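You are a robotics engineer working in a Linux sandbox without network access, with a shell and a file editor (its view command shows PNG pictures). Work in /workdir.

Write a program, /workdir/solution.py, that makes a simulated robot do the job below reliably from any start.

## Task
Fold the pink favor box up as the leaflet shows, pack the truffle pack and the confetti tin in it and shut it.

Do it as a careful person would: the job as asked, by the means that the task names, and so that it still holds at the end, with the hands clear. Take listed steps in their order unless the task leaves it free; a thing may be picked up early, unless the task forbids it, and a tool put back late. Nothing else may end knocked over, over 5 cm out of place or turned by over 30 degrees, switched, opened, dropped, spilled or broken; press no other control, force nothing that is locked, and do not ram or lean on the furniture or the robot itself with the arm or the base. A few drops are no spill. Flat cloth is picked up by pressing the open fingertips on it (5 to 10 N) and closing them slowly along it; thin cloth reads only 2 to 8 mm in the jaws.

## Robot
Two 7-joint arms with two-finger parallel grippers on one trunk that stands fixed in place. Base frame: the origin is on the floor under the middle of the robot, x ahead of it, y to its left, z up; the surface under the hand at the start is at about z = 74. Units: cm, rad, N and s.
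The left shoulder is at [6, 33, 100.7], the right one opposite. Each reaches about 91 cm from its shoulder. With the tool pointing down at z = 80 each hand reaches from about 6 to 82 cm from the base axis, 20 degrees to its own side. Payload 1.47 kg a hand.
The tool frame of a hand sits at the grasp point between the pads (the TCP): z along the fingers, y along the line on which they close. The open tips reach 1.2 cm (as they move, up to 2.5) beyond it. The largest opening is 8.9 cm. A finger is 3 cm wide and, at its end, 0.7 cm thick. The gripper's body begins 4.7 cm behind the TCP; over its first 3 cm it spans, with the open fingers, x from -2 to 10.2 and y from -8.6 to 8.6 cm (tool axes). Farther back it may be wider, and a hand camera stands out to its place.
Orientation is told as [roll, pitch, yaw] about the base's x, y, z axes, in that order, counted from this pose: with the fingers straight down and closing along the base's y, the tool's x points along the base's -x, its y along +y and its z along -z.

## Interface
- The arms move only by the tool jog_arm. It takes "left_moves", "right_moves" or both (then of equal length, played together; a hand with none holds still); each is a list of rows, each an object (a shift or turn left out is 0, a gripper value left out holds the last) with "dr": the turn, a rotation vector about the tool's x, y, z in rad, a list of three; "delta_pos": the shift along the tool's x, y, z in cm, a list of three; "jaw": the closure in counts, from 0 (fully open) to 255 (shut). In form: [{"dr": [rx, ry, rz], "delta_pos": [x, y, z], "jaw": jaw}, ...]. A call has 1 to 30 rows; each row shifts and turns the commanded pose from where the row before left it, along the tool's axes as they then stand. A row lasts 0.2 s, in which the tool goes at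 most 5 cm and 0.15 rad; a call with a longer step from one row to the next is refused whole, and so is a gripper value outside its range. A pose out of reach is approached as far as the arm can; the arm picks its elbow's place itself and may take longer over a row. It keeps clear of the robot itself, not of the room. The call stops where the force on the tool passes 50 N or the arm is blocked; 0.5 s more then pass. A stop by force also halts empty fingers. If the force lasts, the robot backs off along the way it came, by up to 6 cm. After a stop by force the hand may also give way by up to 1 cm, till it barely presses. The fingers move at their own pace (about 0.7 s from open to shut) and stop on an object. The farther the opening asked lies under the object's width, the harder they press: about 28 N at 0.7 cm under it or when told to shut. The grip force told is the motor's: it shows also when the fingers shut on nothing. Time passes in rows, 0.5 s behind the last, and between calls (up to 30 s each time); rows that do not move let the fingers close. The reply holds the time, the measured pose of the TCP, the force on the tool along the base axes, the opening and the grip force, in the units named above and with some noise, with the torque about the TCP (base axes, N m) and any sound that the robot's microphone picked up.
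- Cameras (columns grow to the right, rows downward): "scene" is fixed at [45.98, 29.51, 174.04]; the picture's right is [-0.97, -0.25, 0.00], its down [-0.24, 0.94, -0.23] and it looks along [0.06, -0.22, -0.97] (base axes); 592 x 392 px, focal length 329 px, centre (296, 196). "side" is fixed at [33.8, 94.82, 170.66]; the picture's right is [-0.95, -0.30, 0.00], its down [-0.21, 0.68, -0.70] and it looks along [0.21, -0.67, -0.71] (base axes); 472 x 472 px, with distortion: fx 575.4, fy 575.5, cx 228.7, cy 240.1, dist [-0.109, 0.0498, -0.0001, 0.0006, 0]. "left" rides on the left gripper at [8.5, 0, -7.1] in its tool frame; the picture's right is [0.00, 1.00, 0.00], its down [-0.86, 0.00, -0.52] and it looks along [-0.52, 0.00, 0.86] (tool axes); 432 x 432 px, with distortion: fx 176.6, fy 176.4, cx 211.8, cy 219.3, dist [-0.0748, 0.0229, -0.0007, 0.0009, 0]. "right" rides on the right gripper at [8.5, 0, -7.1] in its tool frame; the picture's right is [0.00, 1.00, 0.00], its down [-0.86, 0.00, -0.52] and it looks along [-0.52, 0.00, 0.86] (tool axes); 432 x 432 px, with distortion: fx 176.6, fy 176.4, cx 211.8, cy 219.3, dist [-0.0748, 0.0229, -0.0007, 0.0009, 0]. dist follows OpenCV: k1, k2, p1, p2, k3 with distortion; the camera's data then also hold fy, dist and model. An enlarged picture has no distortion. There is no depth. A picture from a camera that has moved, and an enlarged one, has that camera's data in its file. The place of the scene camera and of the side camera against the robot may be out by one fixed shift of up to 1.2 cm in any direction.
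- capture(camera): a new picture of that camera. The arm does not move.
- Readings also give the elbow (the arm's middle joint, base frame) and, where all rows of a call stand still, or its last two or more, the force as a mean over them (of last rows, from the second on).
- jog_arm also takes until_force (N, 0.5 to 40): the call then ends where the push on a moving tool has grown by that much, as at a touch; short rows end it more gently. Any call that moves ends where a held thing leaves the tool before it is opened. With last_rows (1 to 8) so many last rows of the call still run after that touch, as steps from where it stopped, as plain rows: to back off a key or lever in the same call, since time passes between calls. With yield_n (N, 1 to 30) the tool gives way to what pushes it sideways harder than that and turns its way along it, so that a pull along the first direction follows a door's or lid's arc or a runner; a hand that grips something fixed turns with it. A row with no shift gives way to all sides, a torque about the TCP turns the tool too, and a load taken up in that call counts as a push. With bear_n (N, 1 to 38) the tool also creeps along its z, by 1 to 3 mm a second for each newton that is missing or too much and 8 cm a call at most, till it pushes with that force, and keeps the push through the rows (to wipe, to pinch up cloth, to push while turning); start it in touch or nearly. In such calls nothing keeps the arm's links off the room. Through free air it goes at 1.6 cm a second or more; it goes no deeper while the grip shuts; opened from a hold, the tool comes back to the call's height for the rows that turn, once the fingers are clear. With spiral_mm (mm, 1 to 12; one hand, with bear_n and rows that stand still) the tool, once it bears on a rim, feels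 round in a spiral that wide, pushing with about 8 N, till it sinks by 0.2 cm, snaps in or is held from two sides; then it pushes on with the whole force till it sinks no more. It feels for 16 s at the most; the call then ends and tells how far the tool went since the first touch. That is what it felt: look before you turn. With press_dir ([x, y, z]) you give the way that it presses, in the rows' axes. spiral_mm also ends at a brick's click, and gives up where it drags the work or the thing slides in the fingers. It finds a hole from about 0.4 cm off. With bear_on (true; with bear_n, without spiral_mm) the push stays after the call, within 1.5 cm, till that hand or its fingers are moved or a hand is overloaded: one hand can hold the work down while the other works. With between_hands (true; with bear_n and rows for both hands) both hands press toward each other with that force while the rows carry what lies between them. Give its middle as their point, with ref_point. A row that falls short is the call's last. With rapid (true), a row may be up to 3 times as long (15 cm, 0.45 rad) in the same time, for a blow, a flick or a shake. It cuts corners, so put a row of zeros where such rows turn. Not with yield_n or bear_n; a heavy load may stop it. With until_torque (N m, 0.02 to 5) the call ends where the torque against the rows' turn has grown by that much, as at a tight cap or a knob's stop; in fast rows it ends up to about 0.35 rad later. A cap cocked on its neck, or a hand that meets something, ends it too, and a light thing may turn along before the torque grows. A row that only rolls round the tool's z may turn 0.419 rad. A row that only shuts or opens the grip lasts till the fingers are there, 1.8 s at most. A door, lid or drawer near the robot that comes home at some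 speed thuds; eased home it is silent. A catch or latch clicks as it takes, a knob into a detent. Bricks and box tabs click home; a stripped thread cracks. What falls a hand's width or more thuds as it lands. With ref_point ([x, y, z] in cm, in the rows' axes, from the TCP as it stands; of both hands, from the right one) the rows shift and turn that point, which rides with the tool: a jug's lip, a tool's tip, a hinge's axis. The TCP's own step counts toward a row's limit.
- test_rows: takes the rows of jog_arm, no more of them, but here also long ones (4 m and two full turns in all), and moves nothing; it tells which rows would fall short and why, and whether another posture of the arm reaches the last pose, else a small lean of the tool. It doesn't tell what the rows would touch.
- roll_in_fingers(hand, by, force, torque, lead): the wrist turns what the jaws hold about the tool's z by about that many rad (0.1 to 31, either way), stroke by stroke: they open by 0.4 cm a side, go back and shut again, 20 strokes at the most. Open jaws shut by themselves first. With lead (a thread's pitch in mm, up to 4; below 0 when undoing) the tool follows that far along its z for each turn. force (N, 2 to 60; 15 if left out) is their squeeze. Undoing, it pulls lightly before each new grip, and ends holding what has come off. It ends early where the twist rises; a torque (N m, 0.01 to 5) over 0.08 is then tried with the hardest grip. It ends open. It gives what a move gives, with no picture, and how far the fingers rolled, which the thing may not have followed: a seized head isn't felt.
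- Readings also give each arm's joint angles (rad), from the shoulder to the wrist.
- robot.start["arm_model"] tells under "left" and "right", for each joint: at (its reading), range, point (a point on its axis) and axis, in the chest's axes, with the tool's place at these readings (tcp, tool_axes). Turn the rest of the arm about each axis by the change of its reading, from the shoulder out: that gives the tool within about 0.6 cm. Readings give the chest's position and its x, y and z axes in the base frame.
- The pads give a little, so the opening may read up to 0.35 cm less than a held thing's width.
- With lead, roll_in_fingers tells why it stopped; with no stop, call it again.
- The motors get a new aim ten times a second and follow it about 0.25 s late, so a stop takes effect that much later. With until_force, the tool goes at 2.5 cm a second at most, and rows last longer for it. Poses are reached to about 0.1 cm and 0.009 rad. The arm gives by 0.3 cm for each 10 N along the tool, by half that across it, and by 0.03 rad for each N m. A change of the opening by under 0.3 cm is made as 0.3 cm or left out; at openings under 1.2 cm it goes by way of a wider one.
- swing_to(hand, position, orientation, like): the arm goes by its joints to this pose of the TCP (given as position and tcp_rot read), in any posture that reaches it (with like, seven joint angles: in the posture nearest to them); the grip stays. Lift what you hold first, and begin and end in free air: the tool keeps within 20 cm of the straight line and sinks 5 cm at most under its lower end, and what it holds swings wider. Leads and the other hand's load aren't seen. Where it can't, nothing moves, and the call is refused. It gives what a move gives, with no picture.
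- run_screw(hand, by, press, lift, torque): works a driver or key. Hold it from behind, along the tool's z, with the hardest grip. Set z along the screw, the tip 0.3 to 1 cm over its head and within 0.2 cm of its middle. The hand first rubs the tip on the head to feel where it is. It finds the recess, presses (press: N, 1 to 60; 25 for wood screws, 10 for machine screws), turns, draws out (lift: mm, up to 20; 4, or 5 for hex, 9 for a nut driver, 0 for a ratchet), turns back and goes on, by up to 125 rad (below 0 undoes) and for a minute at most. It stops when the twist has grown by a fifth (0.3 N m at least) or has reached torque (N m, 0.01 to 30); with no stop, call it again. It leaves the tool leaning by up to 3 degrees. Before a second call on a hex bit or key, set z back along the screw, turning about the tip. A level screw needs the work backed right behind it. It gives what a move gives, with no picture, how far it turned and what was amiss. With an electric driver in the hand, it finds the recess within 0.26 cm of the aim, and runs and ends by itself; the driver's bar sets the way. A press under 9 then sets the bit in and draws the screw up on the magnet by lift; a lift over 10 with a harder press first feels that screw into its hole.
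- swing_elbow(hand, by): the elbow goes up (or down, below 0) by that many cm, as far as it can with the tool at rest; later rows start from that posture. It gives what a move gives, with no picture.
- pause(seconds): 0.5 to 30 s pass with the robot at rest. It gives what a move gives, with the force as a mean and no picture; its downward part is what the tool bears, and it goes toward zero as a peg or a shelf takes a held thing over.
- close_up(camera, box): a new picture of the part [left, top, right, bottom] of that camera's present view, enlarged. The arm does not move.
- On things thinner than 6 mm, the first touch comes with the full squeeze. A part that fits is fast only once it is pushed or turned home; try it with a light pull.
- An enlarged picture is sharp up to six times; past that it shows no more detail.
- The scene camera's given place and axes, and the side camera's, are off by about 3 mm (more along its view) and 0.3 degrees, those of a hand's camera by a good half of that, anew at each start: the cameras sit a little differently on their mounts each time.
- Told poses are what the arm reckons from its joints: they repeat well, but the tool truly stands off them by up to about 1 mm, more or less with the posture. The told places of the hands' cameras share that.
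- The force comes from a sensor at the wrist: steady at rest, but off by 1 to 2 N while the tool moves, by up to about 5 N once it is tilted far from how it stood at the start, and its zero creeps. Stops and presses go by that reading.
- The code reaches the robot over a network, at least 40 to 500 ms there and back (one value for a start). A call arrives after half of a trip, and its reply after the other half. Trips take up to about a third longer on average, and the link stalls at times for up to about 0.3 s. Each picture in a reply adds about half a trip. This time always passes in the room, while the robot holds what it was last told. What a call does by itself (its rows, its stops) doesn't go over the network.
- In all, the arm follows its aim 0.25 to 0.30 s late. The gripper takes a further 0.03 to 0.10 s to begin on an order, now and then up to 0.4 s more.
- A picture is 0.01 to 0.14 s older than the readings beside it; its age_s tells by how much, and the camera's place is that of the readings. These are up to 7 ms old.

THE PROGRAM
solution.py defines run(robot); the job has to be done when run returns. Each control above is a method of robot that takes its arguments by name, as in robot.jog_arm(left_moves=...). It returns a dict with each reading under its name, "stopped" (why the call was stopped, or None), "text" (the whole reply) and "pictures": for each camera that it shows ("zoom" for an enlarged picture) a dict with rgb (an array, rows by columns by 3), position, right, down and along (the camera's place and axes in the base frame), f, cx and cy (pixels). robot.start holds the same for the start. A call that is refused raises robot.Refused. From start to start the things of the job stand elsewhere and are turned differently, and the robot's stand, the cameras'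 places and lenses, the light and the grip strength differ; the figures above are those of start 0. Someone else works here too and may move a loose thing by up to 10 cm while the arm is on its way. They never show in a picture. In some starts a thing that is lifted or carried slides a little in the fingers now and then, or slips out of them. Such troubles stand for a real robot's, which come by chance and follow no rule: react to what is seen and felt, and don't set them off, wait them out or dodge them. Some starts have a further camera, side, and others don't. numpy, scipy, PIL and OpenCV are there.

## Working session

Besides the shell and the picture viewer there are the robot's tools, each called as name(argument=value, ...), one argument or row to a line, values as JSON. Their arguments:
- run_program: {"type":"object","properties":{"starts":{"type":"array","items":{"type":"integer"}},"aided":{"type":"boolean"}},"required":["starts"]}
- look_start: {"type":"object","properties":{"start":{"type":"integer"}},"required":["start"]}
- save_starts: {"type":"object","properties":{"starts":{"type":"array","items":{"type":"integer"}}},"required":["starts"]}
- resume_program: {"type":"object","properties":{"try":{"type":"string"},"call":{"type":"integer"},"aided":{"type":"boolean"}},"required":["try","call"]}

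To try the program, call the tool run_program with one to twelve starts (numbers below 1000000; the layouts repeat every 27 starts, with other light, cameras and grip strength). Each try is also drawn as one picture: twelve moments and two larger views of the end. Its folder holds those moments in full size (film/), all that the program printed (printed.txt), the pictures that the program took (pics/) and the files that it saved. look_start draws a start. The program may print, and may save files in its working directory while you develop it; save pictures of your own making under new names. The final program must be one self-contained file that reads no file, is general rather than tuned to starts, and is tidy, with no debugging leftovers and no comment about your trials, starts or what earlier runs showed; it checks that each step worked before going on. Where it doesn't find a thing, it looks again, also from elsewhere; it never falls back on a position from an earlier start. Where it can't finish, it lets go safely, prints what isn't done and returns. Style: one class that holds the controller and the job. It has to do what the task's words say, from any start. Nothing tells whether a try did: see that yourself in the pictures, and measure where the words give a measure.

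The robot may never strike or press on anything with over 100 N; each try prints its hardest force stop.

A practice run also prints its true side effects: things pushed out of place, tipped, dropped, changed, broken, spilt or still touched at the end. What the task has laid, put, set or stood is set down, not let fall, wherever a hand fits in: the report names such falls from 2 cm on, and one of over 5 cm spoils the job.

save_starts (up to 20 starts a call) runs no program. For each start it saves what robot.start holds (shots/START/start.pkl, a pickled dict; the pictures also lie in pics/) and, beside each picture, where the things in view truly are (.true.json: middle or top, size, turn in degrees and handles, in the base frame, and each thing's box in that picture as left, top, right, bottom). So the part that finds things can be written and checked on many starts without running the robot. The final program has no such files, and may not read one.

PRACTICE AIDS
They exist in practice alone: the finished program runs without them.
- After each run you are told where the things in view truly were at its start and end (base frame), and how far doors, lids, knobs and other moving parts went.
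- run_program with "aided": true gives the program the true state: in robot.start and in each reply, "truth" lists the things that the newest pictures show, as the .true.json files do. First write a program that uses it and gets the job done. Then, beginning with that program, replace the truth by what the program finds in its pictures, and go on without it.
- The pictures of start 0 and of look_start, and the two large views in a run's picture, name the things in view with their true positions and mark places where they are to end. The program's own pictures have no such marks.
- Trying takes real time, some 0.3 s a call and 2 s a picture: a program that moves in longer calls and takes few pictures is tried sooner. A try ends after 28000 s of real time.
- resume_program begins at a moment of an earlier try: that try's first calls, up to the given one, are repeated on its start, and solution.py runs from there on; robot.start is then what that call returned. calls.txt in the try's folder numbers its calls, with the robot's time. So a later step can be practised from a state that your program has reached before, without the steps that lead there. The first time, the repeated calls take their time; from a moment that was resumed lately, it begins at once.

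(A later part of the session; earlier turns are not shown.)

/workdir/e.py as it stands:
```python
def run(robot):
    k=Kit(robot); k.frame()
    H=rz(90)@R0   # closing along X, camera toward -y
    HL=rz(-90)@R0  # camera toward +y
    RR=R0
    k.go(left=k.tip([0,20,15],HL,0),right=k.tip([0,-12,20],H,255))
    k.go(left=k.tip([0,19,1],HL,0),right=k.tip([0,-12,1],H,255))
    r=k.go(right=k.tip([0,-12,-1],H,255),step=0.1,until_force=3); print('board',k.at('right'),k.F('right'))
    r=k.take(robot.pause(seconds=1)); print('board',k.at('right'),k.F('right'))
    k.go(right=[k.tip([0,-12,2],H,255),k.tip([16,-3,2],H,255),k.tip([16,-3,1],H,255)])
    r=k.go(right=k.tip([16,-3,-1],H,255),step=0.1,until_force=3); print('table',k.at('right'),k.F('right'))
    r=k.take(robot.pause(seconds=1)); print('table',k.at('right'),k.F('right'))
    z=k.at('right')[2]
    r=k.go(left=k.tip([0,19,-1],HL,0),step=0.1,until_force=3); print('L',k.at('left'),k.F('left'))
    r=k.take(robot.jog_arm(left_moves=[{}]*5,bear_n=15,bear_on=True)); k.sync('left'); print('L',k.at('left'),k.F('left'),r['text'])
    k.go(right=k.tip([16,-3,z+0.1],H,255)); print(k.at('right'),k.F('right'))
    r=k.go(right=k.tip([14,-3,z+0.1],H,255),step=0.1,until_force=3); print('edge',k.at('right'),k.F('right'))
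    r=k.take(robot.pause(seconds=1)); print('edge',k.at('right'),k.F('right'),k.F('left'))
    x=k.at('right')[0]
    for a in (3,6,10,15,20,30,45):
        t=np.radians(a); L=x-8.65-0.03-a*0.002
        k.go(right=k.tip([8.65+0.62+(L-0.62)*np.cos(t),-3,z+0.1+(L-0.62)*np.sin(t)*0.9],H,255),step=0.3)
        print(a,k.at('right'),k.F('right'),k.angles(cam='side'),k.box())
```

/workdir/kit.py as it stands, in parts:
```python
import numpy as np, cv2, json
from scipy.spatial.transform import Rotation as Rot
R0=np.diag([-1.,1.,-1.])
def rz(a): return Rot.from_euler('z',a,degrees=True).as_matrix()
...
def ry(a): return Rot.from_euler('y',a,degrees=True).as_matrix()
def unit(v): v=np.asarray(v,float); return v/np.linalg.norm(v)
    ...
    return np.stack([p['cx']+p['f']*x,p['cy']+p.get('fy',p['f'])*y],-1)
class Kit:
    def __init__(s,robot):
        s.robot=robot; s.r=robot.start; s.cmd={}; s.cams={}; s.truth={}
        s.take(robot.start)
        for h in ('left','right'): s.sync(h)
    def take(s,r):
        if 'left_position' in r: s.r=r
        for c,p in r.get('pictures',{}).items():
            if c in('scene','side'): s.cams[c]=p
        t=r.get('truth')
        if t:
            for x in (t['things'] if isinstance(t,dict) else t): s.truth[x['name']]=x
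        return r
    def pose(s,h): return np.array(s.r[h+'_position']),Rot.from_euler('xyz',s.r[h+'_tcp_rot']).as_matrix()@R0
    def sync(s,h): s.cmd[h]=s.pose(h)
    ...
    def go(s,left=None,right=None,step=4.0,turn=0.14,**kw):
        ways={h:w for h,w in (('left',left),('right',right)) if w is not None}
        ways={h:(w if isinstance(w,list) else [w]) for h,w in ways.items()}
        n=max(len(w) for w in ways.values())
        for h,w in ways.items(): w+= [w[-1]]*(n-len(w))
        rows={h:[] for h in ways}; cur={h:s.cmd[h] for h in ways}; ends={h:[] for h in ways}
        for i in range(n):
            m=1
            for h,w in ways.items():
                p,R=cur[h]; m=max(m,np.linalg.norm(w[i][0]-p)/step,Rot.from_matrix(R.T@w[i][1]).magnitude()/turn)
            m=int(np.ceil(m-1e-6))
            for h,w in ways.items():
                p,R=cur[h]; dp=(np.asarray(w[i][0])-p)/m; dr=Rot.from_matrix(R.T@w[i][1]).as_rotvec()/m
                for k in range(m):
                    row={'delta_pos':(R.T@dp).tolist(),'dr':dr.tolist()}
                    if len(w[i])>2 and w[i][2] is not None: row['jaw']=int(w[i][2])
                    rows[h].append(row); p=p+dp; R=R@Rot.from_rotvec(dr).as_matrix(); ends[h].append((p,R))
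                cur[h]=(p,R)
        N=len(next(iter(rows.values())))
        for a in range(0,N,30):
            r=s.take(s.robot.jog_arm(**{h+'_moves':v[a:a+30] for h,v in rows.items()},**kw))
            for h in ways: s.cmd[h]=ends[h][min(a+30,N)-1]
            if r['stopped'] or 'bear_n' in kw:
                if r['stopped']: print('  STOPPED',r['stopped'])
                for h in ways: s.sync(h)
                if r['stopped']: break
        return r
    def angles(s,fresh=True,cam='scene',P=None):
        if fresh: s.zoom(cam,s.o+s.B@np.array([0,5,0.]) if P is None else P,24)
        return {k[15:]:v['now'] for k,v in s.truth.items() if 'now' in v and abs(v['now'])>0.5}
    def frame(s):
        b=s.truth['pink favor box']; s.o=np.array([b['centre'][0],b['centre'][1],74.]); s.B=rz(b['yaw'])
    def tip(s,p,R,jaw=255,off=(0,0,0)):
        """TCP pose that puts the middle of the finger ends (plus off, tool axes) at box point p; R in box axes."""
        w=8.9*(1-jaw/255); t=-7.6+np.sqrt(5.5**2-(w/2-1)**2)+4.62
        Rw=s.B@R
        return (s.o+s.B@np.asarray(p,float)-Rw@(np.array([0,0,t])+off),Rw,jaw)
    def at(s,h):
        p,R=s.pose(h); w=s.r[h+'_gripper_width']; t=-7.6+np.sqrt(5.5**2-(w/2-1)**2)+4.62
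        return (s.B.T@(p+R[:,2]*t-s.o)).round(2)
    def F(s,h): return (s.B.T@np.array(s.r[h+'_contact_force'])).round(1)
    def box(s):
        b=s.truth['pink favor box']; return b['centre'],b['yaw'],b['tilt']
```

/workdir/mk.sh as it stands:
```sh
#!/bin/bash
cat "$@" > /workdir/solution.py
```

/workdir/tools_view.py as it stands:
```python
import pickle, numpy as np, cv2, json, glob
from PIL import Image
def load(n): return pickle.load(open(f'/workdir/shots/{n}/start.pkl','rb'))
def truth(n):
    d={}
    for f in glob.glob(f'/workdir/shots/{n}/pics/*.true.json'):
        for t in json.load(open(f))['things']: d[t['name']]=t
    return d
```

run_program(
  starts=[20],
  aided=true,
)

```text
start 20: the program ran to its end; ended at 72 s after 28 calls; force stops 0; side effects: none; picture: runs/007_start20/film.png
truly, at the start (base frame, cm): pink favor box middle [56.3, -4.6, 74.1], turned 0.0 degrees; truffle pack middle [54.7, -32.8, 74.9], turned 177.0 degrees; pink favor box inside top [56.3, -4.5, 74.3], turned 0.0 degrees; confetti tin middle [70.2, 27.6, 74.9], turned -93.0 degrees; pink favor box left front ear middle [44.8, -13.9, 74.1], turned to -0.0 degrees (shut 90.0, open 0.0); pink favor box inner wall middle [56.3, -20.5, 74.1], turned to -0.0 degrees (shut 90.0, open 0.0); pink favor box wall top middle [56.3, -17.4, 74.1], turned to -0.0 degrees (shut 90.0, open 0.0); pink favor box front wall middle [56.3, -14.2, 74.1], turned to -0.0 degrees (shut 90.0, open 0.0); pink favor box left side middle [44.8, -4.6, 74.1], turned to -0.0 degrees (shut 90.0, open 0.0); coupe glass middle [54.1, -41.7, 78.4], turned -90.0 degrees; pink favor box left back ear middle [44.8, 4.6, 74.1], turned to 0.0 degrees (shut 90.0, open 0.0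); coupe glass middle [51.5, -51.5, 78.4], turned -90.0 degrees; pink favor box right front ear middle [67.8, -13.9, 74.1], turned to -0.0 degrees (shut 90.0, open 0.0); coupe glass middle [61.9, -48.1, 78.4], turned -90.0 degrees; coupe glass middle [69.3, -41.2, 78.4], turned -90.0 degrees; pink favor box back wall middle [56.3, 4.9, 74.1], turned to -0.0 degrees (shut 90.0, open 0.0)
truly, at the end (base frame, cm): pink favor box middle [56.3, -4.6, 74.1], turned 0.0 degrees; truffle pack middle [54.7, -32.8, 74.9], turned 177.0 degrees; pink favor box inside top [56.3, -4.5, 74.3], turned 0.0 degrees; confetti tin middle [70.2, 27.6, 74.9], turned -93.0 degrees; pink favor box lid flap middle [56.3, 22.4, 74.1], turned to -0.0 degrees (shut 90.0, open 0.0); pink favor box lid middle [56.3, 13.9, 74.1], turned to -0.0 degrees (shut 90.0, open 0.0); pink favor box left lid wing middle [46.0, 14.2, 74.1], turned to 0.0 degrees (shut 90.0, open 0.0); pink favor box right lid wing middle [66.6, 14.2, 74.1], turned to 0.0 degrees (shut 90.0, open 0.0); pink favor box back wall middle [56.3, 4.9, 74.1], turned to -0.0 degrees (shut 90.0, open 0.0); pink favor box left front ear middle [44.8, -13.9, 74.1], turned to -0.0 degrees (shut 90.0, open 0.0); pink favor box left side middle [44.8, -4.6, 74.1], turned to -0.0 degrees (shut 90.0, open 0.0); pink favor box left back ear middle [44.8, 4.6, 74.1], turned to 0.0 degrees (shut 90.0, open 0.0); pink favor box right back ear middle [67.8, 4.6, 74.1], turned to 0.0 degrees (shut 90.0, open 0.0); pink favor box front wall middle [56.3, -14.2, 74.1], turned to -0.0 degrees (shut 90.0, open 0.0); pink favor box wall top middle [56.3, -17.4, 74.1], turned to -0.0 degrees (shut 90.0, open 0.0); pink favor box inner wall middle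 [56.3, -20.5, 74.1], turned to -0.0 degrees (shut 90.0, open 0.0)
truly, parts that move: pink favor box left front ear turns from 90 (shut) to 0 (open) degrees: -0 at the start, -0 to -0 on the way, -0 at the end; pink favor box inner wall turns from 90 (shut) to 0 (open) degrees: -0 at the start, -0 to -0 on the way, -0 at the end; pink favor box wall top turns from 90 (shut) to 0 (open) degrees: -0 at the start, -0 to -0 on the way, -0 at the end; pink favor box front wall turns from 90 (shut) to 0 (open) degrees: -0 at the start, -0 to -0 on the way, -0 at the end; pink favor box left side turns from 90 (shut) to 0 (open) degrees: -0 at the start, -0 to -0 on the way, -0 at the end; pink favor box left back ear turns from 90 (shut) to 0 (open) degrees: 0 at the start, 0 to 0 on the way, 0 at the end; pink favor box right front ear turns from 90 (shut) to 0 (open) degrees: -0 at the start, -0 to -0 on the way, -0 at the end; pink favor box back wall turns from 90 (shut) to 0 (open) degrees: -0 at the start, -0 to -0 on the way, -0 at the end
board [ -4.48 -13.61  18.55] [-0.1 -0.1  0.2]
board [ -4.49 -13.61  18.58] [-0.3 -0.2  0.2]
table [ -4.41 -13.75  19.29] [ 0.2 -0.4 -0.1]
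table [ -4.4  -13.76  19.3 ] [ 0.  -0.3  0. ]
L [-2.17 30.56 13.43] [0.  0.  0.2]
L [-2.24 30.53 10.41] [-0.2  0.1 -0.5] time_s: 28.3
left_position: [54.07, 25.93, 85.72]
left_tcp_rot: [-0.004, 0.003, -1.238]
left_contact_force: [-0.2, 0.1, -0.5]
left_mean force: [0.44, 0.07, -0.17]
left_still pressing with: 15
left_ft_torque: [-0.02, 0.0, 0.0]
left_gripper_width: 8.88
left_grip_force: 0.1
left_joint angles: [-0.014, 0.201, 0.164, 2.131, -0.045, 0.819, 2.084]
left_elbow: [16.91, 32.31, 128.39]
right_position: [51.92, -18.36, 95.73]
right_tcp_rot: [0.009, 0.003, 1.114]
right_contact_force: [0.2, -0.3, 0.0]
right_mean force: [0.06, -0.35, -0.04]
right_ft_torque: [0.05, 0.03, 0.0]
right_gripper_width: 0.0
right_grip_force: 20.7
right_joint angles: [2.489, -1.721, -0.932, 1.873, -1.518, 2.227, -3.063]
right_elbow: [31.9, -47.49, 99.4]
left joints allow a turn about the tool's z of: [5.76, -1.047]
chest position: [0.01, -0.0, 100.71]
chest axes: [[1.0, 0.0, 0.0], [0.0, 1.0, 0.0], [0.0, 0.0, 1.0]]
[ -4.34 -13.69  29.49] [ 0.1 -0.4  0.2]
edge [ -6.09 -12.8   29.48] [-0.2 -0.2  0.2]
edge [ -6.08 -12.8   29.48] [-0.4 -0.4  0.1] [0.3 0.  0.1]
3 [-24.4   -3.7   29.04] [ 0.  -0.1  0.3] {} ([56.3, -4.6, 74.1], 0.0, 0)
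6 [-24.31  -3.74  28.33] [-0.2 -0.3  0.1] {} ([56.3, -4.6, 74.1], 0.0, 0)
10 [-24.23  -3.82  27.32] [-0.1 -0.2  0.1] {} ([56.3, -4.6, 74.1], 0.0, 0)
15 [-23.94  -3.92  26.12] [ 0.2 -0.3  0.5] {} ([56.3, -4.6, 74.1], 0.0, 0)
20 [-23.6   -4.18  25.01] [-0.1 -0.2  0.2] {} ([56.3, -4.6, 74.1], 0.0, 0)
30 [-22.72  -4.59  22.79] [ 0.2 -0.5  0.2] {} ([56.3, -4.6, 74.1], 0.0, 0)
45 [-20.55  -5.75  19.9 ] [-0.1  0.   0.1] {} ([56.3, -4.6, 74.1], 0.0, 0)
```

```bash
cd /workdir; head -20 runs/007_start20/printed.txt | cut -c1-250; python3 -c "
from tools_view import *
for n in range(27):
    s=load(n)
    print(n,s['left_position'],s['left_tcp_rot'][2],s['left_joint angles'],'|',s['right_position'],s['right_tcp_rot'][2],s['right_joint angles'],s['arm_model']['left']['point'][0],s['chest position'])
"
```

```text
board [ -4.48 -13.61  18.55] [-0.1 -0.1  0.2]
board [ -4.49 -13.61  18.58] [-0.3 -0.2  0.2]
table [ -4.41 -13.75  19.29] [ 0.2 -0.4 -0.1]
table [ -4.4  -13.76  19.3 ] [ 0.  -0.3  0. ]
L [-2.17 30.56 13.43] [0.  0.  0.2]
L [-2.24 30.53 10.41] [-0.2  0.1 -0.5] time_s: 28.3
left_position: [54.07, 25.93, 85.72]
left_tcp_rot: [-0.004, 0.003, -1.238]
left_contact_force: [-0.2, 0.1, -0.5]
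left_mean force: [0.44, 0.07, -0.17]
left_still pressing with: 15
left_ft_torque: [-0.02, 0.0, 0.0]
left_gripper_width: 8.88
left_grip_force: 0.1
left_joint angles: [-0.014, 0.201, 0.164, 2.131, -0.045, 0.819, 2.084]
left_elbow: [16.91, 32.31, 128.39]
right_position: [51.92, -18.36, 95.73]
right_tcp_rot: [0.009, 0.003, 1.114]
right_contact_force: [0.2, -0.3, 0.0]
right_mean force: [0.06, -0.35, -0.04]
0 [42.96, 17.12, 104.35] -0.003 [0.691, -0.269, -0.25, 2.091, -0.07, 1.312, -2.677] | [44.18, -13.78, 99.18] 0.0 [0.918, -0.171, -0.424, 2.136, -0.077, 1.162, -2.613] [6.0, 33.0, 0.0] [0.01, 0.0, 100.71]
1 [34.65, 60.96, 98.04] 0.002 [-0.71, -0.239, -0.058, 2.253, -0.016, 1.127, 2.382] | [42.52, -18.23, 102.68] 0.002 [1.422, -0.476, -0.86, 2.147, -0.368, 1.337, -2.431] [6.0, 33.0, 0.0] [-0.0, -0.0, 100.7]
2 [46.16, 65.42, 100.09] 0.0 [-0.627, 0.136, -0.056, 1.778, 0.009, 1.227, 2.457] | [47.44, -27.29, 97.43] 0.002 [1.412, -0.461, -1.124, 2.187, -0.445, 1.201, -2.642] [6.0, 33.0, 0.0] [0.01, 0.02, 100.72]
3 [62.57, 21.88, 97.59] 0.0 [-0.49, 0.501, 0.883, 1.538, -0.394, 1.29, -2.7] | [49.27, -24.63, 101.21] 0.0 [1.826, -0.791, -1.23, 1.99, -0.738, 1.501, -2.356] [6.0, 33.0, 0.0] [-0.0, 0.01, 100.69]
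4 [45.44, 66.27, 98.49] 0.0 [-0.394, 0.15, -0.326, 1.815, 0.052, 1.183, 2.403] | [47.29, -24.93, 97.32] -0.003 [1.337, -0.349, -1.038, 2.19, -0.328, 1.155, -2.676] [6.0, 33.0, 0.0] [0.02, 0.01, 100.71]
5 [32.94, 62.68, 108.24] -0.002 [-0.981, -0.267, 0.127, 1.984, 0.031, 1.419, 2.278] | [44.37, -13.43, 100.46] -0.003 [0.927, -0.169, -0.426, 2.1, -0.075, 1.196, -2.604] [6.0, 33.0, 0.0] [0.01, 0.01, 100.7]
6 [47.32, 18.76, 97.62] 0.002 [0.663, -0.117, -0.318, 2.136, -0.04, 1.117, -2.775] | [34.74, -60.93, 100.48] -0.002 [-0.71, -0.255, -0.056, 2.197, -0.016, 1.197, 2.384] [6.0, 33.0, 0.0] [-0.0, -0.01, 100.71]
7 [43.85, 14.86, 103.6] 0.002 [0.702, -0.204, -0.23, 2.054, -0.049, 1.288, -2.651] | [32.63, -62.96, 107.86] 0.0 [-0.99, -0.267, 0.124, 1.997, 0.033, 1.41, 2.267] [6.0, 33.0, 0.0] [0.0, -0.0, 100.7]
8 [46.2, 65.35, 105.08] -0.002 [-0.183, 0.145, -0.538, 1.648, 0.077, 1.37, 2.407] | [39.25, -24.55, 108.15] 0.0 [1.323, -0.707, -0.735, 2.124, -0.452, 1.58, -2.424] [6.0, 33.0, 0.0] [0.01, 0.0, 100.7]
9 [44.92, 11.03, 101.56] 0.003 [0.464, -0.103, 0.049, 2.014, 0.005, 1.23, -2.628] | [47.39, -33.41, 97.83] 0.0 [1.361, -0.6, -1.157, 2.182, -0.571, 1.278, -2.681] [6.0, 33.0, 0.0] [0.01, -0.02, 100.7]
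10 [42.09, 19.25, 108.22] 0.004 [1.112, -0.394, -0.604, 2.021, -0.222, 1.454, -2.567] | [42.7, -17.9, 107.14] 0.0 [1.452, -0.468, -0.841, 2.016, -0.347, 1.457, -2.433] [6.0, 33.0, 0.0] [0.01, 0.0, 100.69]
11 [46.97, 64.39, 100.71] 0.0 [-0.604, 0.133, -0.052, 1.765, 0.007, 1.244, 2.482] | [32.56, -62.98, 100.91] 0.0 [-0.777, -0.257, -0.065, 2.185, -0.017, 1.211, 2.309] [6.0, 33.0, 0.0] [0.01, 0.01, 100.69]
12 [47.91, 27.36, 98.79] 0.0 [1.377, -0.421, -1.098, 2.149, -0.394, 1.218, -2.683] | [44.19, -13.86, 103.67] 0.0 [1.456, -0.291, -0.876, 2.025, -0.23, 1.314, -2.482] [6.0, 33.0, 0.0] [0.0, -0.01, 100.7]
13 [46.36, 65.18, 100.13] 0.002 [-0.62, 0.136, -0.056, 1.777, 0.007, 1.229, 2.464] | [41.46, -20.57, 103.1] 0.0 [1.388, -0.572, -0.834, 2.185, -0.421, 1.382, -2.417] [6.0, 33.0, 0.0] [-0.01, -0.02, 100.69]
14 [45.24, 66.54, 103.21] 0.0 [-0.482, 0.131, -0.243, 1.7, 0.033, 1.314, 2.412] | [41.48, -20.5, 106.34] 0.002 [1.396, -0.565, -0.806, 2.096, -0.4, 1.468, -2.424] [6.0, 33.0, 0.0] [0.0, -0.0, 100.71]
15 [38.37, 25.95, 108.26] 0.002 [0.881, -0.583, -0.482, 2.168, -0.258, 1.504, -2.653] | [43.87, -14.68, 102.45] 0.002 [1.454, -0.326, -0.883, 2.075, -0.262, 1.286, -2.471] [6.0, 33.0, 0.0] [-0.01, -0.0, 100.7]
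16 [46.68, 64.74, 97.93] 0.001 [-0.606, 0.147, -0.059, 1.827, 0.009, 1.168, 2.473] | [41.92, -19.49, 104.37] 0.0 [1.424, -0.539, -0.843, 2.129, -0.4, 1.407, -2.414] [6.0, 33.0, 0.0] [0.01, -0.02, 100.69]
17 [48.35, 11.2, 102.72] 0.002 [0.374, -0.007, 0.101, 1.876, 0.0, 1.274, -2.665] | [42.38, -27.8, 104.49] 0.002 [1.285, -0.665, -0.853, 2.162, -0.487, 1.468, -2.538] [6.0, 33.0, 0.0] [-0.01, -0.01, 100.7]
18 [42.11, 19.12, 108.18] 0.0 [1.112, -0.391, -0.6, 2.021, -0.218, 1.45, -2.569] | [51.24, -19.57, 99.14] 0.0 [-1.196, 0.436, 1.677, 1.96, -0.456, 1.264, -2.501] [6.0, 33.0, 0.0] [-0.0, -0.0, 100.7]
19 [45.41, 24.71, 105.99] 0.0 [1.194, -0.407, -0.813, 2.033, -0.297, 1.407, -2.667] | [43.24, -16.52, 107.2] 0.0 [1.48, -0.419, -0.864, 1.984, -0.318, 1.445, -2.44] [6.0, 33.0, 0.0] [0.01, 0.01, 100.69]
20 [45.95, 65.67, 105.46] 0.002 [-0.459, 0.133, -0.244, 1.634, 0.033, 1.381, 2.433] | [40.79, -21.89, 105.27] 0.0 [1.365, -0.621, -0.796, 2.154, -0.431, 1.461, -2.419] [6.0, 33.0, 0.0] [0.01, -0.0, 100.71]
21 [43.66, 15.26, 101.98] 0.0 [0.695, -0.213, -0.232, 2.108, -0.051, 1.241, -2.658] | [41.04, -21.42, 105.28] 0.0 [1.375, -0.604, -0.803, 2.145, -0.424, 1.456, -2.419] [6.0, 33.0, 0.0] [-0.01, -0.02, 100.7]
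22 [31.31, 64.08, 99.35] 0.002 [-0.415, -0.272, -0.429, 2.22, -0.124, 1.173, 2.361] | [48.23, -62.65, 99.1] 0.0 [-0.271, 0.148, -0.367, 1.801, 0.058, 1.201, 2.487] [6.0, 33.0, 0.0] [0.01, -0.01, 100.72]
23 [37.9, 9.76, 107.56] 0.0 [0.756, -0.288, -0.106, 2.025, -0.031, 1.403, -2.484] | [41.11, -21.12, 103.2] 0.003 [1.389, -0.606, -0.831, 2.196, -0.442, 1.4, -2.409] [6.0, 33.0, 0.0] [-0.0, -0.01, 100.7]
24 [43.97, 14.36, 103.68] 0.0 [0.703, -0.194, -0.225, 2.04, -0.045, 1.29, -2.646] | [42.24, -18.92, 106.45] 0.0 [1.431, -0.51, -0.831, 2.058, -0.372, 1.452, -2.428] [6.0, 33.0, 0.0] [-0.0, 0.0, 100.7]
25 [45.26, 9.46, 98.57] 0.0 [0.49, -0.051, 0.049, 2.044, 0.002, 1.148, -2.602] | [41.73, -33.35, 103.92] 0.002 [-1.045, -0.649, 0.785, 2.213, 0.447, 1.435, 2.704] [6.0, 33.0, 0.0] [0.0, 0.0, 100.69]
26 [42.4, 18.54, 107.36] 0.002 [0.675, -0.304, -0.25, 2.035, -0.075, 1.403, -2.693] | [58.03, -30.64, 98.91] 0.0 [2.021, -0.752, -1.569, 1.735, -0.759, 1.452, -2.578] [6.0, 33.0, 0.0] [0.01, -0.0, 100.69]
```

```bash
cd /workdir; python3 - <<'E'
s=open('kit.py').read()
s=s.replace("class Kit:",'''def down(az): return rz(az)@np.diag([1.,-1.,-1.])
def lean(toward,by,R):
    """lean tool R so that its body goes toward azimuth 'toward' by 'by' degrees"""
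    return rz(toward)@ry(by)@rz(-toward)@R
class Arm:
    def __init__(s,m,chest):
        s.at=np.array(m['at']); s.lo,s.hi=np.array(m['range']).T
        s.pt=np.array(m['point'])+chest; s.ax=np.array(m['axis']); s.ax/=np.linalg.norm(s.ax,axis=1)[:,None]
        s.tcp=np.array(m['tcp'])+chest; s.R=Rot.from_matrix(np.array(m['tool_axes']).T).as_matrix()
    def fk(s,q):
        R=np.eye(3); t=np.zeros(3); P=[];A=[]
        Q=Rot.from_rotvec(s.ax*(q-s.at)[:,None]).as_matrix()
        for i in range(7):
            P.append(R@s.pt[i]+t); A.append(R@s.ax[i])
            t=t+R@(s.pt[i]-Q[i]@s.pt[i]); R=R@Q[i]
        return R@s.tcp+t,R@s.R,np.array(P),np.array(A)
    def ik(s,p,R,q0,rest=None,n=80,limit=True):
        q=np.array(q0,float)
        for i in range(n):
            t,Q,P,A=s.fk(q)
            e=np.r_[(p-t)/30,Rot.from_matrix(R@Q.T).as_rotvec()]
            J=np.vstack([np.cross(A,t-P).T/30,A.T])
            Ji=J.T@np.linalg.inv(J@J.T+1e-4*np.eye(6))
            d=Ji@e
            if rest is not None and i<n-10: d+=(np.eye(7)-Ji@J)@((rest-q)*np.array([.1,.1,.3,.1,.1,.1,0]))
            if np.abs(d).max()<1e-4 and np.linalg.norm(e)<1e-3: break
            q=q+d*min(1,0.3/np.abs(d).max())
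            if limit: q=np.clip(q,s.lo,s.hi)
        return q,np.linalg.norm(e)
class Kit:''')
s=s.replace("        s.take(robot.start)\n","        s.take(robot.start)\n        if 'arm_model' in robot.start: s.arm={h:Arm(robot.start['arm_model'][h],np.array(robot.start['chest position'])) for h in ('left','right')}\n")
s+='''    def swing(s,h,w,like=(0.3,0.3,0,1.8,0,1.1,0)):
        rpy=Rot.from_matrix(w[1]@R0.T).as_euler('xyz')
        if hasattr(s,'arm'): like=s.arm[h].ik(w[0],w[1],like,np.array(like))[0]
        r=s.take(s.robot.swing_to(hand=h,position=[float(x) for x in w[0]],orientation=rpy.tolist(),like=[float(x) for x in like]))
        s.cmd[h]=(w[0],w[1]); print(' swing',h,np.round(like,2),r[h+'_joint angles'],r['time_s'],r['stopped'])
        return r
'''
s=s.replace("            if r['stopped'] or 'bear_n' in kw:","            if 'out of reach' in r['text']:\n                print([l for l in r['text'].split(chr(10)) if 'out of reach' in l]); raise RuntimeError('reach')\n            if r['stopped'] or 'bear_n' in kw:")
open('kit.py','w').write(s)
e=open('e.py').read()
e=e.replace("H=rz(90)@R0 ","H=down(90) ").replace("HL=rz(-90)@R0 ","HL=down(90) ")
e=e.replace("    k.go(left=k.tip([0,20,15],HL,0),right=k.tip([0,-12,20],H,255))\n","    k.swing('left',k.tip([0,22,20],HL,0)); k.swing('right',k.tip([0,-12,20],H,255))\n")
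e=e.replace("[0,19,","[0,22,").replace(",r['text'])",")")
open('e.py','w').write(e)
E
./mk.sh kit.py e.py
```

```text
(no output)
```

run_program(
  starts=[20],
  aided=true,
)

```text
start 20: the program ran to its end; ended at 48 s after 27 calls; force stops 0; side effects: favor lid is still touched; picture: runs/008_start20/film.png
truly, at the start (base frame, cm): pink favor box middle [56.3, -4.6, 74.1], turned 0.0 degrees; truffle pack middle [54.7, -32.8, 74.9], turned 177.0 degrees; pink favor box inside top [56.3, -4.5, 74.3], turned 0.0 degrees; confetti tin middle [70.2, 27.6, 74.9], turned -93.0 degrees; pink favor box left front ear middle [44.8, -13.9, 74.1], turned to -0.0 degrees (shut 90.0, open 0.0); pink favor box inner wall middle [56.3, -20.5, 74.1], turned to -0.0 degrees (shut 90.0, open 0.0); pink favor box wall top middle [56.3, -17.4, 74.1], turned to -0.0 degrees (shut 90.0, open 0.0); pink favor box front wall middle [56.3, -14.2, 74.1], turned to -0.0 degrees (shut 90.0, open 0.0); pink favor box left side middle [44.8, -4.6, 74.1], turned to -0.0 degrees (shut 90.0, open 0.0); coupe glass middle [54.1, -41.7, 78.4], turned -90.0 degrees; pink favor box left back ear middle [44.8, 4.6, 74.1], turned to 0.0 degrees (shut 90.0, open 0.0); coupe glass middle [51.5, -51.5, 78.4], turned -90.0 degrees; pink favor box right front ear middle [67.8, -13.9, 74.1], turned to -0.0 degrees (shut 90.0, open 0.0); coupe glass middle [61.9, -48.1, 78.4], turned -90.0 degrees; coupe glass middle [69.3, -41.2, 78.4], turned -90.0 degrees; pink favor box back wall middle [56.3, 4.9, 74.1], turned to -0.0 degrees (shut 90.0, open 0.0)
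truly, at the end (base frame, cm): pink favor box middle [56.3, -4.7, 74.2], turned 0.0 degrees; truffle pack middle [54.7, -32.8, 74.9], turned 177.0 degrees; pink favor box inside top [56.3, -4.5, 74.3], turned 0.0 degrees; confetti tin middle [70.2, 27.6, 74.9], turned -93.0 degrees; pink favor box lid middle [56.4, 13.8, 74.1], turned to 0.0 degrees (shut 90.0, open 0.0); pink favor box lid flap middle [56.4, 22.4, 74.1], turned to 0.0 degrees (shut 90.0, open 0.0); pink favor box right side middle [67.9, -4.7, 74.2], turned to -0.0 degrees (shut 90.0, open 0.0); pink favor box right front ear middle [67.8, -14.0, 74.2], turned to 0.0 degrees (shut 90.0, open 0.0); pink favor box right lid wing middle [66.7, 14.1, 74.1], turned to 0.0 degrees (shut 90.0, open 0.0); pink favor box left lid wing middle [46.1, 14.2, 74.1], turned to 0.0 degrees (shut 90.0, open 0.0); pink favor box back wall middle [56.4, 4.8, 74.2], turned to -0.0 degrees (shut 90.0, open 0.0); pink favor box right back ear middle [67.9, 4.6, 74.2], turned to 0.0 degrees (shut 90.0, open 0.0); pink favor box front wall middle [56.3, -14.2, 74.2], turned to 0.0 degrees (shut 90.0, open 0.0); pink favor box wall top middle [56.3, -17.4, 74.2], turned to 0.0 degrees (shut 90.0, open 0.0); pink favor box left back ear middle [44.9, 4.6, 74.2], turned to 0.0 degrees (shut 90.0, open 0.0); box leaflet middle [87.7, -3.3, 87.3], turned -74.0 degrees
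truly, parts that move: pink favor box left front ear turns from 90 (shut) to 0 (open) degrees: -0 at the start, -0 to -0 on the way, 0 at the end; pink favor box inner wall turns from 90 (shut) to 0 (open) degrees: -0 at the start, -0 to -0 on the way, 0 at the end; pink favor box wall top turns from 90 (shut) to 0 (open) degrees: -0 at the start, -0 to -0 on the way, 0 at the end; pink favor box front wall turns from 90 (shut) to 0 (open) degrees: -0 at the start, -0 to -0 on the way, 0 at the end; pink favor box left side turns from 90 (shut) to 0 (open) degrees: -0 at the start, -0 to -0 on the way, -0 at the end; pink favor box left back ear turns from 90 (shut) to 0 (open) degrees: 0 at the start, 0 to 0 on the way, 0 at the end; pink favor box right front ear turns from 90 (shut) to 0 (open) degrees: -0 at the start, -0 to -0 on the way, 0 at the end; pink favor box back wall turns from 90 (shut) to 0 (open) degrees: -0 at the start, -0 to -0 on the way, -0 at the end
 swing left [ 0.3   0.2  -0.    1.84  0.    1.11  1.87] [0.276, 0.202, 0.03, 1.831, -0.009, 1.112, 1.876] 1.8 None
 swing right [ 0.31  0.2   0.    1.8  -0.    1.14 -1.26] [0.3, 0.201, 0.017, 1.801, -0.002, 1.141, -1.253] 4.3 None
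  STOPPED stopped in row 10 (right hand): the force on the tool changed by as much as was asked; the commanded pose now lies on the row's line, as far along as the tool got
board [  0.08 -12.     0.35] [ 0.2 -0.3  0.5]
board [  0.1  -11.99   0.35] [ 0.3 -0.1  0.1]
  STOPPED stopped in row 13 (right hand): the force on the tool changed by as much as was asked; the commanded pose now lies on the row's line, as far along as the tool got
table [15.96 -3.02  0.04] [-0.4 -0.3  1. ]
table [15.97 -3.02  0.04] [-0.2 -0.1  0.4]
  STOPPED stopped in row 10 (left hand): the force on the tool changed by as much as was asked; the commanded pose now lies on the row's line, as far along as the tool got
L [-0.03 22.04  0.14] [0.  0.2 0.4]
L [ 0.11 21.98  0.1 ] [-5.3  1.8 14.6]
[15.98 -3.06  0.11] [ 0.1 -0.3  0.2]
  STOPPED stopped in row 15 (right hand): the force on the tool changed by as much as was asked; the commanded pose now lies on the row's line, as far along as the tool got
edge [14.8  -2.95  0.32] [-1.3 -0.5  2.6]
edge [14.84 -2.96  0.31] [-0.9 -0.2  3.2] [-4.4  1.7 14.3]
3 [14.84 -2.96  0.32] [0.3 0.  2.2] {} ([56.3, -4.7, 74.2], 0.0, 0)
6 [14.76 -3.12  0.42] [ 0.2 -0.4 -0.1] {} ([56.3, -4.7, 74.2], 0.0, 0)
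10 [14.71 -3.08  0.71] [ 0.  -0.3  0.1] {} ([56.3, -4.7, 74.2], 0.0, 0)
15 [14.55 -3.07  1.11] [-0.1 -0.2 -0.2] {} ([56.3, -4.7, 74.2], 0.0, 0)
20 [14.42 -3.03  1.54] [-0.2 -0.2  0.1] {} ([56.3, -4.7, 74.2], 0.0, 0)
30 [14.03 -3.12  2.35] [-0.4 -0.4 -0.1] {} ([56.3, -4.7, 74.2], 0.0, 0)
45 [13.07 -3.    3.31] [ 0.  -0.2  0. ] {} ([56.3, -4.7, 74.2], 0.0, 0)
```

```bash
cd /workdir; python3 - <<'E'
s=open('kit.py').read()
a=s.index("            if r['stopped'] or 'bear_n' in kw:"); b=s.index("        return r\n    def angles")
s=s[:a]+'''            if r['stopped']:
                m=re.search(r'row (\\d+)',r['stopped']); i=a+int(m.group(1))-1
                if 'as much as was asked' not in r['stopped']: print('  STOPPED',r['stopped'])
                for h in ways:
                    p0=ends[h][i-1][0] if i else start[h][0]; p1,R1=ends[h][i]; d=p1-p0
                    if 'on the row' in r['stopped'] and np.linalg.norm(d)>1e-6:
                        d=unit(d); s.cmd[h]=(p0+d*(d@(s.pose(h)[0]-p0)),R1)
                    else: s.sync(h)
                break
'''+s[b:]
s=s.replace("ends={h:[] for h in ways}","ends={h:[] for h in ways}; start=dict(cur)").replace("import numpy as np, cv2, json","import numpy as np, cv2, json, re")
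s=s.replace("+4.62","+4.58")
s=s.replace("    def at(s,h):","    def at(s,h,off=(0,0,0)):").replace("(p+R[:,2]*t-s.o)","(p+R[:,2]*t+R@np.array(off)-s.o)")
open('kit.py','w').write(s)
E
cat > e.py <<'E'
def run(robot):
    k=Kit(robot); k.frame()
    HL=down(90)
    H=lean(0,5,down(90))   # tool y = +X
    off=(0,4.45,0)
    T=lambda p:k.tip(p,H,0,off)
    k.swing('left',k.tip([0,22,20],HL,0)); k.swing('right',T([15.5,-3,15]))
    k.go(left=k.tip([0,22,1],HL,0),right=T([15.5,-3,1]))
    r=k.go(right=T([15.5,-3,-1]),step=0.1,until_force=3); print('table',k.at('right',off),k.F('right'))
    z=k.at('right',off)[2]
    r=k.go(left=k.tip([0,22,-1],HL,0),step=0.1,until_force=3); z0=k.at('left')[2]; print('L',k.at('left'),k.F('left'))
    k.go(left=k.tip([0,22,z0-0.5],HL,0),step=0.2);print('L',k.at('left'),k.F('left'))
    k.go(right=T([15.5,-3,z+0.03])); print(k.at('right',off),k.F('right'))
    r=k.go(right=T([13.5,-3,z+0.03]),step=0.1,until_force=3); print('edge',k.at('right',off),k.F('right'))
    x=k.at('right',off)[0]; L=x-8.65-0.08
    for a in (0,3,6,10,15,20,30,45):
        t=np.radians(a); l=L-a*0.012
        k.go(right=T([8.65+l*np.cos(t),-3,z+0.03+l*np.sin(t)]),step=0.3)
        print(a,k.at('right',off),k.F('right'),k.F('left'),k.angles(cam='side'),k.box())
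E
./mk.sh kit.py e.py
```

```text
(no output)
```

run_program(
  starts=[20],
  aided=true,
)

```text
start 20: the program ran to its end; ended at 37 s after 24 calls; force stops 0; side effects: favor lid is still touched; picture: runs/009_start20/film.png
truly, at the start (base frame, cm): pink favor box middle [56.3, -4.6, 74.1], turned 0.0 degrees; truffle pack middle [54.7, -32.8, 74.9], turned 177.0 degrees; pink favor box inside top [56.3, -4.5, 74.3], turned 0.0 degrees; confetti tin middle [70.2, 27.6, 74.9], turned -93.0 degrees; pink favor box left front ear middle [44.8, -13.9, 74.1], turned to -0.0 degrees (shut 90.0, open 0.0); pink favor box inner wall middle [56.3, -20.5, 74.1], turned to -0.0 degrees (shut 90.0, open 0.0); pink favor box wall top middle [56.3, -17.4, 74.1], turned to -0.0 degrees (shut 90.0, open 0.0); pink favor box front wall middle [56.3, -14.2, 74.1], turned to -0.0 degrees (shut 90.0, open 0.0); pink favor box left side middle [44.8, -4.6, 74.1], turned to -0.0 degrees (shut 90.0, open 0.0); coupe glass middle [54.1, -41.7, 78.4], turned -90.0 degrees; pink favor box left back ear middle [44.8, 4.6, 74.1], turned to 0.0 degrees (shut 90.0, open 0.0); coupe glass middle [51.5, -51.5, 78.4], turned -90.0 degrees; pink favor box right front ear middle [67.8, -13.9, 74.1], turned to -0.0 degrees (shut 90.0, open 0.0); coupe glass middle [61.9, -48.1, 78.4], turned -90.0 degrees; coupe glass middle [69.3, -41.2, 78.4], turned -90.0 degrees; pink favor box back wall middle [56.3, 4.9, 74.1], turned to -0.0 degrees (shut 90.0, open 0.0)
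truly, at the end (base frame, cm): pink favor box middle [56.1, -4.7, 74.2], turned -1.0 degrees; truffle pack middle [54.7, -32.8, 74.9], turned 177.0 degrees; pink favor box inside top [56.1, -4.5, 74.3], turned -1.0 degrees; confetti tin middle [70.2, 27.6, 74.9], turned -93.0 degrees; pink favor box lid middle [56.3, 13.8, 74.1], turned to 0.0 degrees (shut 90.0, open 0.0); pink favor box lid flap middle [56.4, 22.4, 74.2], turned to 0.0 degrees (shut 90.0, open 0.0); pink favor box right side middle [67.6, -4.8, 74.2], turned to 0.2 degrees (shut 90.0, open 0.0); pink favor box right front ear middle [67.4, -14.1, 74.2], turned to -0.0 degrees (shut 90.0, open 0.0); pink favor box right lid wing middle [66.6, 14.0, 74.2], turned to 0.0 degrees (shut 90.0, open 0.0); pink favor box left lid wing middle [46.0, 14.3, 74.2], turned to 0.0 degrees (shut 90.0, open 0.0); pink favor box front wall middle [55.9, -14.2, 74.2], turned to 0.0 degrees (shut 90.0, open 0.0); pink favor box back wall middle [56.2, 4.8, 74.2], turned to -0.0 degrees (shut 90.0, open 0.0); pink favor box right back ear middle [67.7, 4.4, 74.2], turned to -0.0 degrees (shut 90.0, open 0.0); pink favor box wall top middle [55.9, -17.4, 74.2], turned to -0.0 degrees (shut 90.0, open 0.0); pink favor box inner wall middle [55.8, -20.5, 74.2], turned to -0.0 degrees (shut 90.0, open 0.0); pink favor box left back ear middle [44.7, 4.7, 74.2], turned to -0.0 degrees (shut 90.0, open 0.0)
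truly, parts that move: pink favor box left front ear turns from 90 (shut) to 0 (open) degrees: -0 at the start, -0 to -0 on the way, -0 at the end; pink favor box inner wall turns from 90 (shut) to 0 (open) degrees: -0 at the start, -0 to -0 on the way, -0 at the end; pink favor box wall top turns from 90 (shut) to 0 (open) degrees: -0 at the start, -0 to -0 on the way, -0 at the end; pink favor box front wall turns from 90 (shut) to 0 (open) degrees: -0 at the start, -0 to -0 on the way, 0 at the end; pink favor box left side turns from 90 (shut) to 0 (open) degrees: -0 at the start, -0 to -0 on the way, -0 at the end; pink favor box left back ear turns from 90 (shut) to 0 (open) degrees: 0 at the start, 0 to 0 on the way, -0 at the end; pink favor box right front ear turns from 90 (shut) to 0 (open) degrees: -0 at the start, -0 to -0 on the way, -0 at the end; pink favor box back wall turns from 90 (shut) to 0 (open) degrees: -0 at the start, -0 to -0 on the way, -0 at the end
 swing left [ 0.3   0.2  -0.    1.84  0.    1.11  1.87] [0.276, 0.199, 0.03, 1.834, -0.012, 1.107, 1.883] 1.8 None
 swing right [ 0.37  0.87  0.02  0.91  0.02  1.44 -1.19] [0.367, 0.876, 0.024, 0.906, 0.021, 1.442, -1.192] 4.7 None
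table [15.53 -3.01  0.02] [-0.5 -0.6  1.5]
L [ 0.04 22.03  0.18] [0.  0.1 0.3]
L [ 0.13 22.    0.15] [-3.7  1.5  9.1]
[15.46 -2.96  0.04] [ 0.2 -0.2  0.3]
edge [14.2  -2.99  0.1 ] [-0.1 -0.4 -0.4]
0 [14.14 -2.99  0.06] [ 0.  -0.4  0. ] [-0.4  0.1  0.7] {} ([56.1, -4.7, 74.2], -1.0, 0)
3 [14.16 -3.    0.29] [ 0.  -0.5  0. ] [-0.4  0.1  0.7] {} ([56.1, -4.7, 74.2], -1.0, 0)
6 [14.05 -2.95  0.59] [ 0.2 -0.1 -0.1] [-0.5  0.   0.6] {} ([56.1, -4.7, 74.2], -1.0, 0)
10 [13.92 -2.95  0.95] [-0.1 -0.3  0.1] [-0.5  0.1  0.7] {} ([56.1, -4.7, 74.2], -1.0, 0)
15 [13.79 -2.94  1.38] [-0.2 -0.3  0.1] [-0.4  0.1  0.7] {} ([56.1, -4.7, 74.2], -1.0, 0)
20 [13.59 -2.98  1.82] [-0.1 -0.2  0.2] [-0.3  0.2  0.8] {} ([56.1, -4.7, 74.2], -1.0, 0)
30 [13.1  -2.94  2.62] [ 0.1 -0.2 -0.2] [-0.3  0.3  0.8] {} ([56.1, -4.7, 74.2], -1.0, 0)
45 [12.12 -2.96  3.48] [-0.3 -0.2  0.1] [-0.3  0.2  0.8] {} ([56.1, -4.7, 74.2], -1.0, 0)
```

```bash
cd /workdir; python3 - <<'E'
e=open('e.py').read()
e=e.replace("    k.go(left=k.tip([0,22,z0-0.5],HL,0),step=0.2);print('L',k.at('left'),k.F('left'))","    k.take(robot.jog_arm(left_moves=[{}]*4,bear_n=20,bear_on=True));print('L',k.at('left'),k.F('left'))")
e=e.replace("print('edge',k.at('right',off),k.F('right'))","print('edge',k.at('right',off),k.F('right'),k.F('left'),r['text'])")
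open('e.py','w').write(e)
E
./mk.sh kit.py e.py
```

```text
(no output)
```

run_program(
  starts=[20],
  aided=true,
)

```text
start 20: the program ran to its end; ended at 37 s after 24 calls; force stops 0; side effects: favor lid is still touched; picture: runs/010_start20/film.png
truly, at the start (base frame, cm): pink favor box middle [56.3, -4.6, 74.1], turned 0.0 degrees; truffle pack middle [54.7, -32.8, 74.9], turned 177.0 degrees; pink favor box inside top [56.3, -4.5, 74.3], turned 0.0 degrees; confetti tin middle [70.2, 27.6, 74.9], turned -93.0 degrees; pink favor box left front ear middle [44.8, -13.9, 74.1], turned to -0.0 degrees (shut 90.0, open 0.0); pink favor box inner wall middle [56.3, -20.5, 74.1], turned to -0.0 degrees (shut 90.0, open 0.0); pink favor box wall top middle [56.3, -17.4, 74.1], turned to -0.0 degrees (shut 90.0, open 0.0); pink favor box front wall middle [56.3, -14.2, 74.1], turned to -0.0 degrees (shut 90.0, open 0.0); pink favor box left side middle [44.8, -4.6, 74.1], turned to -0.0 degrees (shut 90.0, open 0.0); coupe glass middle [54.1, -41.7, 78.4], turned -90.0 degrees; pink favor box left back ear middle [44.8, 4.6, 74.1], turned to 0.0 degrees (shut 90.0, open 0.0); coupe glass middle [51.5, -51.5, 78.4], turned -90.0 degrees; pink favor box right front ear middle [67.8, -13.9, 74.1], turned to -0.0 degrees (shut 90.0, open 0.0); coupe glass middle [61.9, -48.1, 78.4], turned -90.0 degrees; coupe glass middle [69.3, -41.2, 78.4], turned -90.0 degrees; pink favor box back wall middle [56.3, 4.9, 74.1], turned to -0.0 degrees (shut 90.0, open 0.0)
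truly, at the end (base frame, cm): pink favor box middle [56.3, -4.7, 74.2], turned 0.0 degrees; truffle pack middle [54.7, -32.8, 74.9], turned 177.0 degrees; pink favor box inside top [56.3, -4.5, 74.3], turned 0.0 degrees; confetti tin middle [70.2, 27.6, 74.9], turned -93.0 degrees; pink favor box lid middle [56.4, 13.9, 74.1], turned to -0.0 degrees (shut 90.0, open 0.0); pink favor box lid flap middle [56.4, 22.4, 74.1], turned to 0.0 degrees (shut 90.0, open 0.0); pink favor box right side middle [67.9, -4.7, 74.2], turned to -0.0 degrees (shut 90.0, open 0.0); pink favor box right front ear middle [67.8, -14.0, 74.2], turned to 0.0 degrees (shut 90.0, open 0.0); pink favor box right lid wing middle [66.7, 14.1, 74.1], turned to 0.0 degrees (shut 90.0, open 0.0); pink favor box left lid wing middle [46.1, 14.2, 74.1], turned to 0.0 degrees (shut 90.0, open 0.0); pink favor box front wall middle [56.3, -14.2, 74.2], turned to 0.0 degrees (shut 90.0, open 0.0); pink favor box back wall middle [56.4, 4.9, 74.2], turned to -0.0 degrees (shut 90.0, open 0.0); pink favor box wall top middle [56.3, -17.4, 74.2], turned to -0.0 degrees (shut 90.0, open 0.0); pink favor box right back ear middle [67.9, 4.6, 74.2], turned to 0.0 degrees (shut 90.0, open 0.0); pink favor box inner wall middle [56.3, -20.5, 74.2], turned to -0.0 degrees (shut 90.0, open 0.0); pink favor box left back ear middle [44.9, 4.6, 74.2], turned to -0.0 degrees (shut 90.0, open 0.0)
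truly, parts that move: pink favor box left front ear turns from 90 (shut) to 0 (open) degrees: -0 at the start, -0 to -0 on the way, -0 at the end; pink favor box inner wall turns from 90 (shut) to 0 (open) degrees: -0 at the start, -0 to -0 on the way, -0 at the end; pink favor box wall top turns from 90 (shut) to 0 (open) degrees: -0 at the start, -0 to -0 on the way, -0 at the end; pink favor box front wall turns from 90 (shut) to 0 (open) degrees: -0 at the start, -0 to -0 on the way, 0 at the end; pink favor box left side turns from 90 (shut) to 0 (open) degrees: -0 at the start, -0 to -0 on the way, -0 at the end; pink favor box left back ear turns from 90 (shut) to 0 (open) degrees: 0 at the start, 0 to 0 on the way, -0 at the end; pink favor box right front ear turns from 90 (shut) to 0 (open) degrees: -0 at the start, -0 to -0 on the way, 0 at the end; pink favor box back wall turns from 90 (shut) to 0 (open) degrees: -0 at the start, -0 to -0 on the way, -0 at the end
 swing left [ 0.3   0.2  -0.    1.84  0.    1.11  1.87] [0.276, 0.199, 0.03, 1.834, -0.012, 1.107, 1.883] 1.8 None
 swing right [ 0.37  0.87  0.02  0.91  0.02  1.44 -1.19] [0.367, 0.876, 0.024, 0.906, 0.021, 1.442, -1.192] 4.7 None
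table [15.53 -3.01  0.02] [-0.5 -0.6  1.5]
L [ 0.04 22.03  0.18] [0.  0.1 0.3]
L [ 0.23 21.98  0.11] [-6.3  2.3 19.2]
[15.44 -2.96  0.05] [ 0.3 -0.3  0.2]
edge [14.28 -3.    0.24] [-0.1 -0.4  1.7] [-6.2  2.3 18.9] time_s: 20.2
left_position: [56.53, 17.38, 75.37]
left_tcp_rot: [-0.003, -0.002, -1.569]
left_contact_force: [-6.2, 2.3, 18.9]
left_still pressing with: 20
left_ft_torque: [0.03, 0.4, -0.01]
left_gripper_width: 8.92
left_grip_force: 1.1
left_joint angles: [0.283, 0.524, 0.017, 1.998, -0.009, 0.623, 1.876]
left_elbow: [24.4, 27.6, 123.39]
right_position: [66.25, -7.62, 75.86]
right_tcp_rot: [-0.082, 0.002, -1.567]
right_contact_force: [-0.1, -0.4, 1.7]
right_ft_torque: [0.06, -0.05, -0.01]
right_gripper_width: 8.92
right_grip_force: 0.5
right_joint angles: [0.365, 0.949, 0.037, 1.208, 0.005, 1.061, -1.189]
right_elbow: [30.98, -23.18, 113.51]
right joints allow a turn about the tool's z of: [4.538, -2.094]
chest position: [-0.04, -0.01, 100.71]
chest axes: [[1.0, 0.0, 0.0005], [0.0, 1.0, 0.0001], [-0.0005, -0.0001, 1.0]]
stopped in row 15 (right hand): the force on the tool changed by as much as was asked; the commanded pose now lies on the row's line, as far along as the tool got
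0 [14.3  -3.    0.23] [ 0.3 -0.6  2.8] [-6.1  2.3 19. ] {} ([56.3, -4.7, 74.2], 0.0, 0)
3 [14.07 -3.    0.29] [ 0.1 -0.5  0.3] [-6.3  2.4 19. ] {} ([56.3, -4.7, 74.2], 0.0, 0)
6 [14.08 -3.02  0.62] [ 0.1 -0.3  0. ] [-6.3  2.4 18.9] {} ([56.3, -4.7, 74.2], 0.0, 0)
10 [14.02 -3.01  0.99] [ 0.2 -0.3 -0.3] [-6.2  2.3 19. ] {} ([56.3, -4.7, 74.2], 0.0, 0)
15 [13.79 -3.    1.43] [-0.3 -0.3  0.2] [-5.9  2.3 18.9] {} ([56.3, -4.7, 74.2], 0.0, 0)
20 [13.62 -2.97  1.88] [-0.2 -0.4  0.1] [-6.   2.5 19.2] {} ([56.3, -4.7, 74.2], 0.0, 0)
30 [13.1  -3.02  2.64] [ 0.3 -0.3 -0.1] [-7.5  3.  21.2] {} ([56.3, -4.7, 74.2], 0.0, 0)
45 [12.15 -2.97  3.57] [ 0.  -0.2  0. ] [-6.7  2.6 19.8] {} ([56.3, -4.7, 74.2], 0.0, 0)
```

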